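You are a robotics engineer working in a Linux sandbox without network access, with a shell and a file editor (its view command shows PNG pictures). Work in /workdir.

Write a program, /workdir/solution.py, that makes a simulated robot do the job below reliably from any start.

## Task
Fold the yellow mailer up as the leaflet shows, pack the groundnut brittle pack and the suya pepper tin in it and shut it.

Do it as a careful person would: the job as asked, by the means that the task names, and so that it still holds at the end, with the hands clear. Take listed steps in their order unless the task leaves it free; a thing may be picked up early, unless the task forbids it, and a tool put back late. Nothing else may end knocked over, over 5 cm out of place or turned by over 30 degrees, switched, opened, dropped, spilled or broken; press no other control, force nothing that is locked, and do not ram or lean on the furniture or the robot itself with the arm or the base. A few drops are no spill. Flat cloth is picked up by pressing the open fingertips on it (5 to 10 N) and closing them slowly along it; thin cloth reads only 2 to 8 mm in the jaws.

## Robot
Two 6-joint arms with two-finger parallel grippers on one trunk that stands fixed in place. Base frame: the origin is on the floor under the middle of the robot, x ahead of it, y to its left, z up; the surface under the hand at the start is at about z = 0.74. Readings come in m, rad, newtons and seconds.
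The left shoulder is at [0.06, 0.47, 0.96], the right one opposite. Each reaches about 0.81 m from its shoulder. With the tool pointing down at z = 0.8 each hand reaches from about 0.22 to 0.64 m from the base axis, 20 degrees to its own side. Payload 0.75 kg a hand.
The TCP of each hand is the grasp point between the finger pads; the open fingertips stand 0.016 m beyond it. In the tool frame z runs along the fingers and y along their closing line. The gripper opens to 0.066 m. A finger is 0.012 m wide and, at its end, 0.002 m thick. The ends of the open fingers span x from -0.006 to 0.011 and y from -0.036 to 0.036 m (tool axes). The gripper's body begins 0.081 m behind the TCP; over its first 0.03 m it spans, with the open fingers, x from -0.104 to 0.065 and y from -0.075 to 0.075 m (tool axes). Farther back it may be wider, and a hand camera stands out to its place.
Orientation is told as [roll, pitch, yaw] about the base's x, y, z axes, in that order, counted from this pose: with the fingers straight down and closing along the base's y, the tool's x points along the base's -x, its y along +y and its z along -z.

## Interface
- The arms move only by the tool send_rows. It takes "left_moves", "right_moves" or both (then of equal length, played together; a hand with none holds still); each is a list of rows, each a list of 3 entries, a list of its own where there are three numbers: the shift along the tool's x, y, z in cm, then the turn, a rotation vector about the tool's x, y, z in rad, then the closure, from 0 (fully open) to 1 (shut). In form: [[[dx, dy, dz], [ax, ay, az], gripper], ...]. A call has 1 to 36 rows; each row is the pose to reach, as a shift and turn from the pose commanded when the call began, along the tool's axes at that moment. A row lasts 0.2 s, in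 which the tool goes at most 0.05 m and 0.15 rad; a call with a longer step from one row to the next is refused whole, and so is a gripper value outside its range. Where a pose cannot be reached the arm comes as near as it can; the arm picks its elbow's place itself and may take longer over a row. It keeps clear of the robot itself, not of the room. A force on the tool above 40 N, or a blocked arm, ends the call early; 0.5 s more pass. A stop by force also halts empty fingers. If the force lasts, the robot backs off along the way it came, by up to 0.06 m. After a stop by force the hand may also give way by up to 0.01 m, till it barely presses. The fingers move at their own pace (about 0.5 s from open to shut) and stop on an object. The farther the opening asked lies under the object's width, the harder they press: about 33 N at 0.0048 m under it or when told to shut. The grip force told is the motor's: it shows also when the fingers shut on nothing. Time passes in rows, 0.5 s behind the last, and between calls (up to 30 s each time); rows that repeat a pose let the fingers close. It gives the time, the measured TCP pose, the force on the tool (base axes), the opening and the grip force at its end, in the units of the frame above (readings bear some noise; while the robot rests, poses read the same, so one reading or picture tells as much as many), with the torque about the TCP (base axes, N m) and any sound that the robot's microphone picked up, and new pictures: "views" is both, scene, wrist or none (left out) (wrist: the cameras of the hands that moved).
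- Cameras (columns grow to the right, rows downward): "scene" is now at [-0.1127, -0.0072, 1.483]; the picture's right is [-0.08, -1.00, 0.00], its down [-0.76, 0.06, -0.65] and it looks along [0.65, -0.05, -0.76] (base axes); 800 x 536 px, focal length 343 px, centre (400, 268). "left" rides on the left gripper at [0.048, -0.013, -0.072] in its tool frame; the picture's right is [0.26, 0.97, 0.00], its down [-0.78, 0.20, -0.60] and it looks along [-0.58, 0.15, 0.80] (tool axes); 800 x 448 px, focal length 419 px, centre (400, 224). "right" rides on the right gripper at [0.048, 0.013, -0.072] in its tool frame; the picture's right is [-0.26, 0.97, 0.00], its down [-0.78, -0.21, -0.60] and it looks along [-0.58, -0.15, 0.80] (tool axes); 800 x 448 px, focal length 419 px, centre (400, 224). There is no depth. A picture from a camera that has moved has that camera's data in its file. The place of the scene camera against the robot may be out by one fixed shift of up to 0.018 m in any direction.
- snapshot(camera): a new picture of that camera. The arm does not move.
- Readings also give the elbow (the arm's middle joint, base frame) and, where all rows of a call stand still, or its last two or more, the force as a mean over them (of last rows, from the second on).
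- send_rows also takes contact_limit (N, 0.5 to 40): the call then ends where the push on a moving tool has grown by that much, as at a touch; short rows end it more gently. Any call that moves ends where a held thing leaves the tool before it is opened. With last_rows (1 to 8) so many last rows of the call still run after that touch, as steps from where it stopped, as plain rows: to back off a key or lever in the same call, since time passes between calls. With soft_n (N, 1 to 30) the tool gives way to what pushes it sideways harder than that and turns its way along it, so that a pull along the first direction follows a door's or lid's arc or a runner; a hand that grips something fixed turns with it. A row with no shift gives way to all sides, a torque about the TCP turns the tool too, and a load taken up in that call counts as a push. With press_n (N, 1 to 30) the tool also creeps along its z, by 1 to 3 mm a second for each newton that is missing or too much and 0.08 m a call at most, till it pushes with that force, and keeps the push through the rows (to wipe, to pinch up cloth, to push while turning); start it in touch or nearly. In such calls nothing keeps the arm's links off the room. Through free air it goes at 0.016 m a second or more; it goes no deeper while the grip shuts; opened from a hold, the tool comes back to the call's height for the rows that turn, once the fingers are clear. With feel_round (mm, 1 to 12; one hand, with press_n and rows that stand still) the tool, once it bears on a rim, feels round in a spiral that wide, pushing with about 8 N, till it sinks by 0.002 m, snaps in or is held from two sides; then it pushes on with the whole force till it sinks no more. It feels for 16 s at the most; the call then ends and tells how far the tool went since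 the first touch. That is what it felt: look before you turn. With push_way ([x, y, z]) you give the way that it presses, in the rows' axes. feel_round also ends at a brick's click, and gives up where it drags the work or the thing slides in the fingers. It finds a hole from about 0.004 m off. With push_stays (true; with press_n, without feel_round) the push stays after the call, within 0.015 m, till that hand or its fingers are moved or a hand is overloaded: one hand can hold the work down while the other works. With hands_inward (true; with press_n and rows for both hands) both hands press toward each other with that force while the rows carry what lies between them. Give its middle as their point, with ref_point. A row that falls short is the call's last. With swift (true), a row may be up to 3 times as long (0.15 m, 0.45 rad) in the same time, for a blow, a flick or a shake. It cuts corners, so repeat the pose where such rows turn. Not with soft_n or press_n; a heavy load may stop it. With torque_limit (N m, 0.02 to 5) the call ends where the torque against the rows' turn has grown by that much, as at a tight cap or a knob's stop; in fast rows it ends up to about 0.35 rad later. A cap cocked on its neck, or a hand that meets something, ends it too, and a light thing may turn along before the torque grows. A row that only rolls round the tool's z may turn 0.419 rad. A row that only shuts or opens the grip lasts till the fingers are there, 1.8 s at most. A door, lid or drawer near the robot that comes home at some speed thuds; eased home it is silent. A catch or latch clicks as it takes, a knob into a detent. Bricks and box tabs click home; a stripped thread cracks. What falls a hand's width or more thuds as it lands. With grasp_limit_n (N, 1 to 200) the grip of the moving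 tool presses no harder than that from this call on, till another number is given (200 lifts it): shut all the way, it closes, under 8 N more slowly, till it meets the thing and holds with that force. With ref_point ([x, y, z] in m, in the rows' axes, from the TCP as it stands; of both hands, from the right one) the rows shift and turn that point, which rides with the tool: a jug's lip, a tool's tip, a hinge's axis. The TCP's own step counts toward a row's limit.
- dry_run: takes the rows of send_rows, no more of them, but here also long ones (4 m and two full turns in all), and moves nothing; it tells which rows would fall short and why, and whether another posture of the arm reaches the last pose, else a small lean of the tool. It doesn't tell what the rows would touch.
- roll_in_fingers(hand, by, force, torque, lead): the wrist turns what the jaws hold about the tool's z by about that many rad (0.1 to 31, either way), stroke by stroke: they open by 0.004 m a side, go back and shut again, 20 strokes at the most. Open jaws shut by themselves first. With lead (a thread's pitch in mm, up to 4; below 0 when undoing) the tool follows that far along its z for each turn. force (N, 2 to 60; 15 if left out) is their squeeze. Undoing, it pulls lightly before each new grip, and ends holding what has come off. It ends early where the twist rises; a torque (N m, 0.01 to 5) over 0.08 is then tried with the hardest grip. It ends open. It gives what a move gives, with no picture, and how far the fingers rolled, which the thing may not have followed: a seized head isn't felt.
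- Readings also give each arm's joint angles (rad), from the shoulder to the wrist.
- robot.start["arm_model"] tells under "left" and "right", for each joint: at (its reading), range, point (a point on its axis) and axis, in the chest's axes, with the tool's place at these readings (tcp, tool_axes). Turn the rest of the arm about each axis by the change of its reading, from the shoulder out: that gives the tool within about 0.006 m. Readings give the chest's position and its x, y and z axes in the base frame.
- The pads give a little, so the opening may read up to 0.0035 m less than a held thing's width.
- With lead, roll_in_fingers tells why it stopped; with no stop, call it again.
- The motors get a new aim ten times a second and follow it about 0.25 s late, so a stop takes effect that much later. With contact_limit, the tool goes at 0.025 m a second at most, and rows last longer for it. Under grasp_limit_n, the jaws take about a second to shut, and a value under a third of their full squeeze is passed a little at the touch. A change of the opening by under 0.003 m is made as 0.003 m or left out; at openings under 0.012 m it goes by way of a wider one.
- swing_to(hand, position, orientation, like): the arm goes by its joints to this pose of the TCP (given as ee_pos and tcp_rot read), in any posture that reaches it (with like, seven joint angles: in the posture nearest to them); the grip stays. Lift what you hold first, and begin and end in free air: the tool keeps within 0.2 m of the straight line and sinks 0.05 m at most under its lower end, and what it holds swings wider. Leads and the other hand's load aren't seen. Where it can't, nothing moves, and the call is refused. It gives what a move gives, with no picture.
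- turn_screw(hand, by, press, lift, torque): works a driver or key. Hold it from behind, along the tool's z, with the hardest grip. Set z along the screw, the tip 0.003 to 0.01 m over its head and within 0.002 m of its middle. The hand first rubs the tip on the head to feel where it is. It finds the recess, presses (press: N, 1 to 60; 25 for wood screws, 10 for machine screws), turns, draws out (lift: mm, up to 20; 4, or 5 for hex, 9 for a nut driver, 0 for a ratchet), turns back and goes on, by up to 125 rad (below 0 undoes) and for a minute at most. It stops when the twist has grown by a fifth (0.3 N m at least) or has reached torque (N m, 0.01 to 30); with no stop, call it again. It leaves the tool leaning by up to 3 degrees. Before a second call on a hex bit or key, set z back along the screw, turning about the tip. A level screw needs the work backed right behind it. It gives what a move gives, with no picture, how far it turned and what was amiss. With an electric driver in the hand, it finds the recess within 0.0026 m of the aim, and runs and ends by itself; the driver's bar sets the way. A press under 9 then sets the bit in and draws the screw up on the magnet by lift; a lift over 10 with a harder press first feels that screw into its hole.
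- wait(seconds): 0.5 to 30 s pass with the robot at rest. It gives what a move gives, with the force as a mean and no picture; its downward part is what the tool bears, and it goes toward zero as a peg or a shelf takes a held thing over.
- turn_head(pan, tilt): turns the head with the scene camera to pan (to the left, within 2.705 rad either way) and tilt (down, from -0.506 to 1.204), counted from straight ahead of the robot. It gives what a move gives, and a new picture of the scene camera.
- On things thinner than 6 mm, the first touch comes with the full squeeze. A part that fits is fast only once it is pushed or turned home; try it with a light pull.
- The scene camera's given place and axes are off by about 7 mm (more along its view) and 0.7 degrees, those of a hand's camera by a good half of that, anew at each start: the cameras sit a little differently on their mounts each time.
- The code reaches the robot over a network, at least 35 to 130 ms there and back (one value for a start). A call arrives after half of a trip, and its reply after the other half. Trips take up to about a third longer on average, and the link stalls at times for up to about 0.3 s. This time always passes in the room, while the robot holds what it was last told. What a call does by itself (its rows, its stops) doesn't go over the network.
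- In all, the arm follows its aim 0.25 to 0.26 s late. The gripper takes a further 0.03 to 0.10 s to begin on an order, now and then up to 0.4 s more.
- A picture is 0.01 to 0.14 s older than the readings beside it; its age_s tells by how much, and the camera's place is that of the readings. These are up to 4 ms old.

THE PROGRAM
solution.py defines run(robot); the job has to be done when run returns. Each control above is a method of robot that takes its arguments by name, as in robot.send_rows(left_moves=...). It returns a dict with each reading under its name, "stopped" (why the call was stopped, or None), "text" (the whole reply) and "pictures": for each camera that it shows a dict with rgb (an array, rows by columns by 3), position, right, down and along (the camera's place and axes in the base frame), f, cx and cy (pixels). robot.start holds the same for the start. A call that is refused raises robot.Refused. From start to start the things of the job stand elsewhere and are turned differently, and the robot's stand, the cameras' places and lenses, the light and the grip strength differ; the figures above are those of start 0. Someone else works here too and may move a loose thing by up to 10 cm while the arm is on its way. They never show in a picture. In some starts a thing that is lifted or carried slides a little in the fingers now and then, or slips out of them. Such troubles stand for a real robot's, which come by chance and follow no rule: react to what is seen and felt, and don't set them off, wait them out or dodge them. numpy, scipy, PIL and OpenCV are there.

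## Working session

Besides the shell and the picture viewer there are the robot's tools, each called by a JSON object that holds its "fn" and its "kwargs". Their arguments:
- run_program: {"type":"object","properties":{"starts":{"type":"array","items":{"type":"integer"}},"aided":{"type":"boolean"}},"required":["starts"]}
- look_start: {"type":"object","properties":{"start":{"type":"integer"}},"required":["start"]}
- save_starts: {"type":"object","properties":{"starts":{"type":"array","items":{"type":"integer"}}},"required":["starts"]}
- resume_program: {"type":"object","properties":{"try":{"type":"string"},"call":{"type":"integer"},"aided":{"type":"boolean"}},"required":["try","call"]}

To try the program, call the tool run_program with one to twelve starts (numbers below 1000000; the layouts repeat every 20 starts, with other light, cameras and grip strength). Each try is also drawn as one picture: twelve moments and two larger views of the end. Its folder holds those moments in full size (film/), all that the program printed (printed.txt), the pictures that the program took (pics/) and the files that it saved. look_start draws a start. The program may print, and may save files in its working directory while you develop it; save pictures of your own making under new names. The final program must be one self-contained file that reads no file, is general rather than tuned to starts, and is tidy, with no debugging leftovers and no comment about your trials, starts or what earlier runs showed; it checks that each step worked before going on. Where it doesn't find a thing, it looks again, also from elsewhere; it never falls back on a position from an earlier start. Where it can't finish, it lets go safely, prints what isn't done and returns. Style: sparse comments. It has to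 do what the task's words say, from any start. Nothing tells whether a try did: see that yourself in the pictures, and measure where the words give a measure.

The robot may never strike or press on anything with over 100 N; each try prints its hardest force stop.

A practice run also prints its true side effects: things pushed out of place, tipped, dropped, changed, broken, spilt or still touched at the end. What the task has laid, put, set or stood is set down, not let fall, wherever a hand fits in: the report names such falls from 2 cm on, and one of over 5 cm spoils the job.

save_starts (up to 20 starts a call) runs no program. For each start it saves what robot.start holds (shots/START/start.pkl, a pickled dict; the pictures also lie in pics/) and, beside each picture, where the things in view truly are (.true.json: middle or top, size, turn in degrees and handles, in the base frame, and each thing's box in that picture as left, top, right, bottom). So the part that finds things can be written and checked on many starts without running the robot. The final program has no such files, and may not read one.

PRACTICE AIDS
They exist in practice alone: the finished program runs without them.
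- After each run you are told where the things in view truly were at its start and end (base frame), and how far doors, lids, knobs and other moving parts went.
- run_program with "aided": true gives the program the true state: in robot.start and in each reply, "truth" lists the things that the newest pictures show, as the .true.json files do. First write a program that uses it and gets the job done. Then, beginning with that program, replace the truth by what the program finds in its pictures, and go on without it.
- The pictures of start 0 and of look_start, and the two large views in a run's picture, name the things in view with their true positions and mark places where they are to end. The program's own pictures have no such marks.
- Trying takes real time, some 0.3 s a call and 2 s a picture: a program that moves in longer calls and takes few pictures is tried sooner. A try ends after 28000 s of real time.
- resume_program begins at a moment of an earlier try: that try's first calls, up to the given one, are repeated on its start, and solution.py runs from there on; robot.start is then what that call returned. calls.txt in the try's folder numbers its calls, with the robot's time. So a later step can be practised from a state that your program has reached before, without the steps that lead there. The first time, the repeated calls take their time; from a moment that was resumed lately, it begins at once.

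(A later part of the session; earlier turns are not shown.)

```bash
cd /workdir && ./lg | grep -v 'snap $\| off \| pre ' 
```

```text
12 move |L p(-133 1 11) e(-2 1 -2) F(1 1 3) w0 |R p(131 -0 10) e(0 -0 -2) F(-1 1 2) w0   # M(306 16 741)y-81 t0 
13 move |L p(-132 2 3) e(-1 2 -1) F(-3 1 13) w0 |R p(132 -0 2) e(1 -0 -2) F(2 -0 12) w0   
14 move |L p(-95 84 3) e(2 -5 -2) F(-7 -9 12) w0 |R p(158 38 3) e(-2 -2 -2) F(2 -8 10) w0   # M(360 -2 741)y-86 t0 
15 move |L p(-307 70 193) e(-1 1 3) F(3 5 -1) w66 |R p(344 -33 191) e(-1 1 1) F(-2 5 -1) w66   # M(360 -2 742)y-86 t0 
drag [-14.43   3.73   5.93]
17 move |L p(-130 -1 11) e(1 -1 -2) F(2 0 2) w0 |R p(132 -1 12) e(1 -1 -0) F(-2 2 3) w0   
18 move |L p(-130 -1 3) e(1 -1 -1) F(-1 -1 14) w0 |R p(133 -2 2) e(2 -2 -2) F(4 -4 18) w0   # M(360 -2 741)y-86 t0 
19 move |L p(-122 22 3) e(3 -6 -2) F(-4 -7 11) w0 |R p(136 0 3) e(1 -0 -1) F(-5 4 6) w0   # M(368 -5 741)y-89 t0 
20 move |L p(-332 -9 191) e(1 2 1) F(3 5 -1) w66 |R p(325 -55 191) e(-1 1 1) F(-3 6 -1) w66   # M(369 -5 742)y-89 t0 
drag [-5.43  0.73  2.93]
22 move |L p(-132 -1 12) e(-1 -1 -0) F(0 1 3) w0 |R p(132 -3 12) e(1 -3 -1) F(-0 1 4) w0   
23 move |L p(-132 -1 4) e(-1 -1 -1) F(-3 -3 13) w0 |R p(132 -3 3) e(1 -3 -1) F(5 -3 15) w0   # M(369 -5 741)y-89 t0 
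24 move |L p(-127 6 3) e(3 -6 -2) F(-7 -12 14) w0 |R p(133 -3 3) e(1 -2 -2) F(-2 2 8) w0   
25 move |L p(-334 -36 191) e(1 1 1) F(4 5 -0) w66 |R p(325 -49 191) e(-0 -1 1) F(-2 4 -0) w66   # M(369 -5 742)y-89 t0 
drag [-5.43  0.73  2.93]
== checkpoint drag call 26 t 69.7
27 over |L p(-21 9 12) e(-1 -1 0) F(-5 -4 3) w0   
28 hold |L p(-18 10 4) e(2 0 -0) F(-9 -7 16) w0   # M(370 -6 741)y-89 t0 
31 in |R p(150 87 -0) e(2 1 -0) F(11 -5 7) w66   # M(371 -7 741)y-89 t0 
32 lift |R p(123 78 36) e(-9 -8 -5) F(2 -3 -2) w66   # M(371 -6 741)y-89 t0 rbe=3 
33 ease |R p(159 83 1) e(3 -3 -3) F(3 -2 3) w66   # M(371 -7 741)y-89 t0 rbe=3 
34 over |R p(61 86 2) e(2 0 -6) F(8 -10 11) w0   # M(373 -6 741)y-88 t0 rbe=5 
35 release |R p(121 85 92) e(1 -1 0) F(-6 8 -4) w0   
37 move |L p(-336 -38 191) e(0 0 1) F(3 6 1) w66 |R p(324 -48 190) e(0 1 0) F(-3 6 -1) w66   
39 over |R p(21 10 11) e(1 -0 -1) F(6 -5 2) w0   
40 hold |R p(19 11 4) e(-1 1 -1) F(10 -7 16) w0   # M(374 -5 741)y-88 t0 rbe=5 
43 in |L p(-148 86 -0) e(0 0 -0) F(-13 -8 6) w66   
44 lift |L p(-123 76 36) e(9 -10 -4) F(-4 -4 -2) w66   # M(375 -4 741)y-88 t0 lbe=5 rbe=5 
45 ease |L p(-157 84 2) e(-1 -2 -2) F(1 1 3) w66   
46 over |L p(-52 81 8) e(0 0 0) F(-1 -0 3) w0 STOP stopped in row 20 (left hand): the held thing left the tool; the commanded pose is now the  # M(379 -2 741)y-90 t0 lbe=172 rbe=5 
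47 release |L p(-116 88 106) e(5 2 14) F(5 9 -3) w0   # M(379 -2 741)y-90 t0 lbe=90 rbe=5 
49 move |L p(-332 -36 197) e(3 0 7) F(4 5 -1) w66 |R p(323 -57 197) e(-1 1 7) F(-4 6 -1) w66   
== checkpoint bears call 50 t 132.6
51 over |L p(-51 34 25) e(4 4 13) F(-5 -6 3) w0   
52 hold |L p(-52 33 6) e(3 3 1) F(-2 -1 3) w0   
55 in |R p(42 -105 5) e(2 19 5) F(2 -2 0) w66   
56 lift |R p(45 -90 50) e(5 13 1) F(-1 1 -5) w66   # M(379 -3 741)y-90 t0 lbe=90 rbe=5 
57 ease |R p(36 -127 12) e(-4 4 8) F(-1 0 3) w66   
58 over |R p(41 -14 3) e(1 -2 -8) F(7 -5 10) w0   
59 release |R p(39 -85 112) e(-1 2 10) F(-2 2 -5) w0   
60 move |R p(327 -50 196) e(-2 2 6) F(-5 4 -2) w66   
== checkpoint front call 61 t 166.4
```

```bash
cd /workdir && ls && cat src/a_core.py
```

```text
K.pkl
build.py
cal2.py
core1.py
e1.py
e2.py
e3.py
exp.py
fing.py
kin.py
lg
lib.py
m1.png
m2.png
mont.py
old
pics
rect.py
runs
sh.py
shots
solution.py
src
start0
stiff.py
t1.py
t2.py
tcal.py
tfit.py
tmpl.pkl
tref.py
"""Folds the mailer, packs the tin and the pack, and shuts it. Lengths are in mm, angles in degrees unless said."""
import cv2
import numpy as np
from scipy.ndimage import map_coordinates
from scipy.optimize import least_squares
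from scipy.spatial.transform import Rotation

TABLE = 740.0
CARD = 3.0
JOINTS = [0, 1, 3, 4, 5, 6]
DOWN = np.diag([-1.0, 1.0, -1.0])
X, Y, Z = np.eye(3)


class Failed(Exception):
    pass


def vec(*a):
    return np.array(a, float)


def unit(v):
    return np.asarray(v, float) / np.linalg.norm(v)


def rotm(v):
    return cv2.Rodrigues(np.asarray(v, float))[0]


def rotv(R):
    return Rotation.from_matrix(R).as_rotvec()


def turn(axis, degrees):
    return rotm(np.radians(degrees) * unit(axis))


def sin(degrees):
    return np.sin(np.radians(degrees))


def cos(degrees):
    return np.cos(np.radians(degrees))


def nearest_rotation(M):
    u, _, v = np.linalg.svd(np.array(M, float))
    return u @ v


def axes(z, y):
    """Tool orientation with the fingers along z and their closing line as near to y as that allows."""
    z = unit(z)
    y = unit(y - z * np.dot(y, z))
    return np.column_stack([np.cross(y, z), y, z])


# ---------------------------------------------------------------- arms

TIP = vec(3, 0, 16)
OPEN_WIDTH = 66.0


class Arm:
    """One arm: its kinematics, its calibration and what it was last told."""

    def __init__(self, name, start):
        model = start["arm_model"][name]
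        chest = vec(0, 0, start["chest position"][2]) * 1000
        self.name = name
        self.side = 1 if name == "left" else -1
        self.at = vec(*model["at"])[JOINTS]
        self.limits = np.array(model["range"])[JOINTS]
        self.points = np.array(model["point"])[JOINTS] * 1000 + chest
        self.axes = np.array([unit(a) for a in np.array(model["axis"])[JOINTS]])
        self.tool = vec(*model["tcp"]) * 1000 + chest, nearest_rotation(np.array(model["tool_axes"]).T)
        self.offset = np.zeros(6)
        self.finger = 0
        self.grip = 0.0
        self.lean = np.zeros(6)
        self.read(start)
        self.give_way()
        cam = start["pictures"][name]
        p, R = self.told
        self.mount = (nearest_rotation([cam["right"], cam["down"], cam["along"]]) @ R,
                      R.T @ (vec(*cam["position"]) * 1000 - p))

    def read(self, reply):
        self.joints = vec(*reply[self.name + "_joint angles"])[JOINTS]
        self.reading = (vec(*reply[self.name + "_ee_pos"]) * 1000,
                        Rotation.from_euler("xyz", reply[self.name + "_tcp_rot"]).as_matrix() @ DOWN)
        self.width = reply[self.name + "_gripper_width"] * 1000

    def give_way(self):
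        """After a stop the robot takes the measured pose as the commanded one."""
        self.told = self.reading
        self.q = self.joints + self.offset
        self.load = np.zeros(3)

    def chain(self, q):
        R, t, points, spins = np.eye(3), np.zeros(3), [], []
        for axis, point, angle in zip(self.axes, self.points, q - self.at):
            points.append(R @ point + t)
            spins.append(R @ axis)
            Q = rotm(axis * angle)
            R, t = R @ Q, R @ (point - Q @ point) + t
        return R @ self.tool[0] + t, R @ self.tool[1], np.array(points), np.array(spins)

    def solve(self, p, R, q):
        q = np.array(q, float)
        for _ in range(40):
            p1, R1, points, spins = self.chain(q)
            miss = np.r_[p - p1, 200 * rotv(R @ R1.T)]
            if np.abs(miss).max() < 0.02:
                break
            J = np.r_[np.cross(spins, p1 - points).T, 200 * spins.T]
            step = np.linalg.solve(J.T @ J + np.eye(6), J.T @ miss)
            q += step * min(1, 0.4 / np.abs(step).max())
        return q

    def tip(self, grip=None):
        """The working point in the tool's frame: the tip of one finger, or the middle between both."""
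        return TIP + self.finger * (1 - (self.grip if grip is None else grip)) * OPEN_WIDTH / 2 * Y

    def pose(self, q=None):
        """Where the working point and the tool are at these true joint angles (as measured, if left out)."""
        p, R = self.chain(self.joints + self.offset if q is None else q)[:2]
        return p + R @ self.tip(), R

    @property
    def aim(self):
        return self.pose(self.q)

    def camera(self, joints):
        p, R = self.chain(joints + self.offset)[:2]
        return self.mount[0] @ R.T, p + R @ self.mount[1]

    def order(self, q, load):
        """The pose to command so that the soft joints come to q and press with the given force."""
        p, R, points, spins = self.chain(q)
        lever = lambda j, c: np.cross(spins[j], c - points[j])[2] / 1000
        play = vec(.002, .003 + .025 * abs(lever(1, points[4])), .008, .003, .0035, .003)
        sag = -vec(0, .042 * lever(1, points[4]), .033 * lever(2, points[4]), .05 * lever(3, p), .012 * lever(4, p), 0)
        self.lean = np.clip(self.lean + (q - self.q) / (0.25 * play), -1, 1)
        self.q, self.load = q, load
        torque = np.cross(spins, p + R @ TIP - points) @ load / 1000
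        return self.chain(q - self.offset + play * self.lean - sag + torque / STIFFNESS)[:2]


STIFFNESS = vec(120, 150, 450, 40, 120, 15)


class To:
    """A waypoint; what is left out stays as it was."""

    def __init__(self, p=None, R=None, grip=None, load=None):
        self.values = p, R, grip, load


class Rig:
    """Both arms and the calls that move them."""

    def __init__(self, robot):
        self.robot = robot
        self.left, self.right = self.arms = Arm("left", robot.start), Arm("right", robot.start)
        self.reply = robot.start

    def take(self, reply):
        self.reply = reply
        for arm in self.arms:
            arm.read(reply)
        return reply

    def swing(self, arm, p, R):
        q = arm.solve(p - R @ arm.tip(), R, arm.q)
        told = arm.chain(q - arm.offset)[:2]
        self.take(self.robot.swing_to(hand=arm.name, position=(told[0] / 1000).tolist(),
                                      orientation=Rotation.from_matrix(told[1] @ DOWN).as_euler("xyz").tolist()))
        arm.told, arm.q, arm.lean = told, q, np.zeros(6)
        LOG.note(self, "swing", [arm])  #DBG

    def move(self, paths, step=25.0, swivel=6.5, rest=0, views="none", **options):
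        """Leads the arms together through their waypoints. Tells whether they got through without a stop."""
        rows = {arm: [] for arm in paths}
        now = {arm: (*arm.aim, arm.grip, arm.load) for arm in paths}
        for i in range(max(map(len, paths.values()))):
            goal = {arm: tuple(old if new is None else new for old, new in zip(now[arm], path[i].values))
                    if i < len(path) else now[arm] for arm, path in paths.items()}
            spin = {arm: rotv(goal[arm][1] @ now[arm][1].T) for arm in paths}
            count = 1
            for arm in paths:
                angle = np.linalg.norm(spin[arm])
                way = np.linalg.norm(goal[arm][0] - now[arm][0]) + angle * np.linalg.norm(arm.tip())
                way += abs(goal[arm][2] - now[arm][2]) * 25
                way += np.linalg.norm(goal[arm][3] - now[arm][3]) * 2
                count = max(count, int(np.ceil(max(way / step, np.degrees(angle) / swivel) - 1e-3)))
            for arm in paths:
                for f in np.arange(1, count + 1) / count:
                    p, grip, load = (now[arm][k] + f * (goal[arm][k] - now[arm][k]) for k in (0, 2, 3))
                    R = rotm(spin[arm] * f) @ now[arm][1]
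                    q = arm.solve(p - R @ arm.tip(grip), R, arm.q)
                    LOG.reach(arm, q, p - R @ arm.tip(grip), R)  #DBG
                    rows[arm].append((*arm.order(q, load), float(np.clip(grip, 0, 1))))
            now = goal
        total = 0
        for arm in paths:
            rows[arm] += rows[arm][-1:] * rest
            total = len(rows[arm])
        for first in range(0, total, 36):
            moves = {}
            for arm in paths:
                p0, R0 = arm.told
                moves[arm.name + "_moves"] = [[(R0.T @ (p - p0) / 10).tolist(), rotv(R0.T @ R).tolist(), grip]
                                              for p, R, grip in rows[arm][first:first + 36]]
                *arm.told, arm.grip = rows[arm][first:first + 36][-1]
            if first + 36 >= total and views != "none":
                options["views"] = views
            self.take(self.robot.send_rows(**moves, **options))
            if self.reply["stopped"]:
                for arm in self.arms:
                    arm.give_way()
                LOG.note(self, "move", list(paths))  #DBG
                return False
            LOG.note(self, "move", list(paths))  #DBG
            short = [arm for arm in paths if arm.name + " hand out of reach" in self.reply["text"]]
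            if short:
                for arm in short:
                    arm.told = arm.order(arm.joints + arm.offset, np.zeros(3))
                return False
        return True

    def go(self, arm, *waypoints, **options):
        return self.move({arm: waypoints}, **options)
```

```bash
cd /workdir && cat src/dbg.py && cat src/b_vision.py
```

```text
import pickle, base64
SHORT={'front wall':'F','back wall':'B','lid':'lid','tuck flap':'tuck','left front ear':'lfe','right front ear':'rfe','left back ear':'lbe','right back ear':'rbe','left outer wall':'lo','left wall top':'lt','left inner wall':'li','right outer wall':'ro','right wall top':'rt','right inner wall':'ri','left lid wing':'lw','right lid wing':'rw'}
class Log:
    def __init__(s): s.f=None; s.place=None; s.n=0; s.tag=''; s.T={}; s.last=''; s.warn=set(); s.rec=[]
    def __call__(s,*a):
        if s.f is None: s.f=open('log.txt','w')
        print(*a,file=s.f); s.f.flush()
    def truth(s,r):
        for t in r.get('truth',[]) or []: s.T[t['name']]=t
        T=s.T; o=''
        if 'yellow mailer' in T:
            m=T['yellow mailer']; o+='M(%d %d %d)y%d t%d '%(*[round(v*1000) for v in m['centre']],m['yaw'],m['tilt'])
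        for k,v in SHORT.items():
            if 'yellow mailer '+k in T and abs(T['yellow mailer '+k]['now'])>0.6: o+='%s=%d '%(v,T['yellow mailer '+k]['now'])
        if o==s.last: return ''
        s.last=o; return '# '+o
    def reach(s,arm,q,p,R):
        e=np.linalg.norm(arm.chain(q)[0]-p)
        if e>1 or (q<arm.limits[:,0]+.03).any() or (q>arm.limits[:,1]-.05).any() or q[2]<0.3: s.warn.add('REACH %s %.0f %s'%(arm.name,e,np.round(q,1)))
    def note(s,rig,tag,arms):
        s.n+=1; r=rig.reply; f=lambda v:' '.join('%.0f'%x for x in v)
        t='%d %s '%(s.n,s.tag or tag); s.tag=''
        B=s.place.R if s.place else np.eye(3); c=s.place.origin if s.place else 0
        for a in arms:
            p=a.pose()[0]; t+='|%s p(%s) e(%s) F(%s) w%.0f '%(a.name[0].upper(),f((p-c)@B),f((p-a.aim[0])@B),f(vec(*r[a.name+'_wrist_force'])@B),a.width)
        for a in arms:
            if not r.get('stopped') and 'out of reach' not in r['text']:
                with open('rec.txt','a') as fh: print(a.name,*np.round(np.r_[a.joints,a.solve(*a.told,a.joints),r[a.name+'_wrist_force'],r[a.name+'_ft_torque'],a.load,a.lean,a.q-a.offset],4),file=fh)
        if r.get('stopped'): t+='STOP '+str(r['stopped'])[:90]
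        ex=[l for l in r['text'].split('\n') if not l.startswith(('left_','right_','clock','chest','head','left joints','right joints','stop'))]
        if s.warn: t+=' '+sorted(s.warn)[-1]; s.warn=set()
        s(t,' '.join(ex)[:200],s.truth(r))
    def true_place(s):
        m=s.T['yellow mailer']; return Place(m['centre'][0]*1000,m['centre'][1]*1000,m['yaw'])
LOG=Log()
np.set_printoptions(precision=2,suppress=True,linewidth=200)


class Counted:
    def __init__(s,robot,n=0): s._r=robot; s.n=n; s.start=robot.start; s.Refused=robot.Refused
    def __getattr__(s,k):
        f=getattr(s._r,k)
        def g(**kw):
            r=f(**kw); s.n+=1; LOG.n=s.n-1; return r
        return g
def checkpoint(job,name):
    st={k:v for k,v in job.__dict__.items() if k not in('robot','reply')}
    pickle.dump((job.robot.n,st,LOG.T),open('state_%s.pkl'%name,'wb')); LOG('== checkpoint',name,'call',job.robot.n,'t',job.reply['clock'])
def restore(cls,robot,blob):
    n,st,T=pickle.loads(base64.b64decode(blob)); job=cls.__new__(cls); job.__dict__.update(st); job.robot=Counted(robot,n); job.reply=robot.start; LOG.T=T; LOG.place=job.box
    return job
import sys,types
def _reg():
    m=types.ModuleType('sol'); sys.modules['sol']=m
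    for k,v in list(globals().items()):
        if isinstance(v,type) and k in ('Arm','Place','View','Job','Rig','Mailer','Good'): v.__module__='sol'; setattr(m,k,v)


# ---------------------------------------------------------------- pictures

class View:
    """A picture and the pose of its camera: R turns base axes into camera axes, t is its place."""

    def __init__(self, picture, pose=None):
        self.rgb = picture["rgb"]
        self.f = picture["f"]
        self.centre = vec(picture["cx"], picture["cy"]) - 0.5
        self.R, self.t = pose or (nearest_rotation([picture["right"], picture["down"], picture["along"]]),
                                  vec(*picture["position"]) * 1000)
        self.soft = cv2.GaussianBlur(self.rgb.astype(np.float32), (0, 0), 0.7)
        self.yellow = self.soft[..., 1] - self.soft[..., 2]

    def project(self, points, pose=None):
        R, t = pose or (self.R, self.t)
        c = (points - t) @ R.T
        return c[..., :2] / np.maximum(c[..., 2:], 1) * self.f + self.centre

    def depth(self, points):
        return (points - self.t) @ self.R[2]

    def inside(self, pixels, margin=4):
        high, wide = self.yellow.shape
        return (pixels.min(-1) > margin) & (pixels[..., 0] < wide - 1 - margin) & (pixels[..., 1] < high - 1 - margin)

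    def on_plane(self, pixels, z):
        rays = np.c_[(np.atleast_2d(pixels) - self.centre) / self.f, np.ones(len(np.atleast_2d(pixels)))] @ self.R
        return self.t + rays * ((z - self.t[2]) / rays[:, 2:])

    def across(self, points, along, outward):
        """Pixels of edge points, and the unit directions that cross the edges outward there."""
        pixels = self.project(points)
        tangent = self.project(points + along) - pixels
        normal = tangent[:, ::-1] * [1, -1] / (np.linalg.norm(tangent, axis=1, keepdims=True) + 1e-9)
        return pixels, normal * np.sign(((self.project(points + outward) - pixels) * normal).sum(1, keepdims=True))


def find_drops(image, pixels, normals, reach, cap=np.inf, blind=None):
    """Along each normal, the offset in pixels and the height of the best drop in the image."""
    s = np.arange(-reach - 1, reach + 1.1, 0.5)
    where = (pixels[:, None] + normals[:, None] * s[:, None])[..., ::-1].transpose(2, 0, 1)
    profile = map_coordinates(image, where, order=1, mode="nearest")
    drop, s = profile[:, :-4] - profile[:, 4:], s[2:-2]
    if blind is not None:
        drop *= 1 - map_coordinates(blind, where, order=0, mode="nearest")[:, 2:-2]
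    k = np.clip(np.argmax(np.minimum(drop, cap) * (1 - 0.3 * np.abs(s) / reach), 1), 1, len(s) - 2)
    a, b, c = (drop[np.arange(len(k)), k + i] for i in (-1, 0, 1))
    return s[k] + 0.5 * np.clip(0.5 * (a - c) / np.minimum(a - 2 * b + c, -1e-6), -1, 1), b


def shifted(pose, d):
    return pose[0] @ rotm(-d[3:]), pose[1] + d[:3]


def difference(pose, origin):
    return np.r_[pose[1] - origin[1], rotv(pose[0].T @ origin[0])]


def pull_camera(view, points, targets, normals, usable, scale, origin, stiffness):
    """Moves the camera so that the points fall on their target edges. Gives the misses and the information matrix."""
    steps = np.diag([.01] * 3 + [1e-5] * 3)
    for _ in range(3):
        pixels = view.project(points)
        miss = ((targets - pixels) * normals).sum(1)
        J = np.array([((view.project(points, shifted((view.R, view.t), d)) - pixels) * normals).sum(1) / d.sum()
                      for d in steps]).T
        weight = usable / (1 + (miss / scale) ** 2) ** 2
        info = J.T @ (J * weight[:, None])
        d = np.linalg.solve(info + np.diag(stiffness),
                            J.T @ (weight * miss) - stiffness * difference((view.R, view.t), origin))
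        view.R, view.t = shifted((view.R, view.t), d)
    return ((targets - view.project(points)) * normals).sum(1), info


FINGER_EDGES = np.array([[[-1.56, 0.03, 16], [-18.98, 4.73, -34]],
                         [[-2.1, 0.01, 16], [6.5, 0.08, 16]],
                         [[8.24, 2.25, 16], [16.56, 18.94, -24]]])


def find_mount(pictures, mount, width):
    """The hand camera's pose on its gripper, from the outline of the open fingers."""
    view = View(dict(pictures[0], rgb=np.max([p["rgb"] for p in pictures], 0)), mount)
    red = view.soft[..., 0]
    points, along, outward = [], [], []
    for side in (1, -1):
        for a, b in (FINGER_EDGES + [0, width / 2, 0]) * [1, side, 1]:
            for f in np.linspace(.08, .9, 12):
                points.append(a + f * (b - a))
                along.append(unit(b - a))
                outward.append(unit(points[-1] - [2, side * (width / 2 + 2), -5]))
    points, along, outward = np.array(points), np.array(along), np.array(outward)
    for reach in (45, 30, 20, 12, 8, 5, 4, 4):
        pixels, normals = view.across(points, along, outward)
        offset, drop = find_drops(-np.log(red + 25) if reach > 4 else -red / 60, pixels, normals, reach)
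        usable = (drop > 0.2) & view.inside(pixels, 6)
        miss, _ = pull_camera(view, points, pixels + normals * offset[:, None], normals, usable, max(1, reach / 3), mount,
                              max(reach ** 2 / 8, 1) / vec(4, 4, 4, .007, .007, .007) ** 2)
    return (view.R, view.t), (usable & (np.abs(miss) < 2)).mean()


# ---------------------------------------------------------------- the flat blank

# The right half, seen from above: x to the right from the middle of the base, y toward the lid.
OUTLINE = np.array([
    (0, -112.5), (8.1, -114.8), (10.5, -123.4), (95, -123.6), (95, -121.6), (123.5, -119.8), (148.8, -106), (149, -65.8),
    (144.2, -61.8), (144, -60.4), (163.3, -60.5), (163.2, -56.5), (232.5, -53.5), (232.7, -41), (235.8, -39), (235.8, -22),
    (232.5, -20), (232.5, 20), (235.8, 22), (235.8, 39), (232.5, 41), (232.4, 53.6), (163.3, 56.8), (163.3, 60.8),
    (144, 60.8), (143.9, 62.1), (148.7, 66.1), (148.8, 106.2), (123.8, 120.1), (94.9, 122), (92.7, 127.3), (98.5, 128.9),
    (110.8, 135.8), (122.8, 147.4), (133.4, 161.1), (142, 175), (142.1, 212.1), (87.3, 231.5), (87.1, 238.4), (82, 238.4),
    (81.9, 280), (77.5, 287.7), (72.5, 293.2), (62.8, 296.8), (0, 296.8)])
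BLANK = np.r_[OUTLINE, OUTLINE[-2:0:-1] * [-1, 1]]
SLOT = np.array([(88.6, 18.8), (88.6, 43.4), (93, 43.4), (93, 18.8)])
SLOTS = [(SLOT * [sx, sy])[::sx * sy] for sx in (1, -1) for sy in (1, -1)]


def edge_samples(polygon, spacing=3.0):
    points, along = [], []
    for a, b in zip(polygon, np.roll(polygon, -1, 0)):
        length = np.linalg.norm(b - a)
        count = int((length - 3) / spacing)
        for f in (np.arange(count) + 0.5) / max(count, 1):
            points.append(a + unit(b - a) * (1.5 + f * (length - 3)))
            along.append(unit(b - a))
    return np.array(points).reshape(-1, 2), np.array(along).reshape(-1, 2)


class Place:
    """Where the mailer's base lies on the table."""

    def __init__(self, x, y, yaw):
        self.values = vec(x, y, yaw)
        self.origin, self.R = vec(x, y, TABLE), turn(Z, yaw)

    def at(self, *p):
        return self.origin + self.R @ vec(*p)

    def points(self, local):
        return self.origin + np.asarray(local, float) @ self.R.T

    def local(self, p):
        return (p - self.origin) @ self.R


def search_blank(view):
    """The rough place of the flat blank, by sliding its outline over the picture as seen from above."""
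    cell = 4.0
    xs, ys = np.arange(-100, 1000, cell), np.arange(-640, 640, cell)
    grid = np.stack([*np.meshgrid(xs, ys), np.full((len(ys), len(xs)), TABLE + CARD)], -1)
    pixels = view.project(grid).astype(np.float32)
    soft = cv2.remap(view.soft, pixels[..., 0], pixels[..., 1], cv2.INTER_LINEAR)
    yellow = soft[..., 1] - soft[..., 2]
    middle = (np.abs(grid[..., 0] - 400) < 250) & (np.abs(grid[..., 1]) < 300)
    level = np.percentile(yellow[middle], 92)
    colourless = soft.max(2) - soft.min(2) < 0.2 * level
    evidence = np.where(yellow > 0.6 * level, 1, np.where(colourless, 0, -1)).astype(np.float32)
    best = (0, None)
    for yaw in range(-180, 180, 3):
        shape = np.zeros((171, 171), np.float32)
        cv2.fillPoly(shape, [np.int32(BLANK @ turn(Z, yaw)[:2, :2].T / cell * 16 + 85 * 16)], 1, shift=4)
        _, score, _, (i, j) = cv2.minMaxLoc(cv2.filter2D(evidence, -1, shape, borderType=cv2.BORDER_CONSTANT))
        if score / shape.sum() > best[0]:
            best = score / shape.sum(), Place(xs[i], ys[j], yaw)
    return best


def fit_blank(view, place, reaches):
    """Corrects the view's camera pose by the blank's edges. Gives the information matrix, and how many edge points fit."""
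    samples = [edge_samples(polygon) for polygon in [BLANK] + SLOTS]
    flat, along = (np.vstack([s[k] for s in samples]) for k in (0, 1))
    outer = np.arange(len(flat)) < len(samples[0][0])
    points = place.points(np.c_[flat, np.full(len(flat), CARD)])
    along = np.c_[along, np.zeros(len(flat))] @ place.R.T
    level = np.percentile(view.yellow, 98)
    dark = (view.soft.max(2) < 0.42 * level + 10).astype(np.uint8)
    dark = cv2.dilate(cv2.morphologyEx(dark, cv2.MORPH_OPEN, np.ones((9, 9))), np.ones((9, 9)))
    origin = view.R, view.t
    for reach in reaches:
        coarse = reach > 8
        pixels, normals = view.across(points, along, np.cross(along, Z))
        offset, drop = find_drops(view.yellow, pixels, normals, reach, 0.3 * level if coarse else np.inf, dark)
        usable = (view.depth(points) > 30) & view.inside(pixels) & (drop > 0.15 * level) & (outer | (not coarse))
        miss, info = pull_camera(view, points, pixels + normals * offset[:, None], normals, usable, max(0.6, reach / 4),
                                 origin, (reach ** 2 / 4 if coarse else 0.1) / vec(10, 10, 10, .05, .05, .05) ** 2)
    return info, (usable & (np.abs(miss) < 1)).sum()


def whitener(info, floor):
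    return np.linalg.cholesky(np.linalg.inv(np.linalg.inv(info / 2 + 1e-6 * np.eye(6)) + np.diag(floor ** 2))).T


def calibrate(shots, mounts, place):
    """Finds joint offsets, camera mounts and the blank's place from hand pictures (arm, joints, view, place, info)."""
    arms = list(mounts)
    floor = vec(1, 1, 1, .0025, .0025, .0025)
    weights = [whitener(shot[4], floor) for shot in shots]
    spread = np.tile(np.r_[.008, .008, .012, .03, .03, .04, .7, .7, .7, .006, .006, .006], len(arms))

    def apply(x):
        for arm, part in zip(arms, (x[3:] * spread).reshape(-1, 12)):
            arm.offset, arm.mount = part[:6], shifted(mounts[arm], part[6:])
        return Place(*(place.values + x[:3]))

    def misses(x):
        now = apply(x)
        out = []
        for (arm, joints, view, then, _), weight in zip(shots, weights):
            R, t = arm.camera(joints)
            back = then.R @ now.R.T
            out.append(weight @ difference((R @ back.T, then.origin + back @ (t - now.origin)), (view.R, view.t)))
        return np.array(out)

    x, trust = np.zeros(3 + len(spread)), np.ones(len(shots))
    for _ in range(3):
        x = least_squares(lambda v: np.r_[(misses(v) * trust[:, None]).ravel(), v[:3] / [12, 12, 2], v[3:]], x,
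                          max_nfev=5).x
        size = np.linalg.norm(misses(x), axis=1)
        trust = 1 / (1 + (size / 6) ** 2)
    return apply(x), size
```

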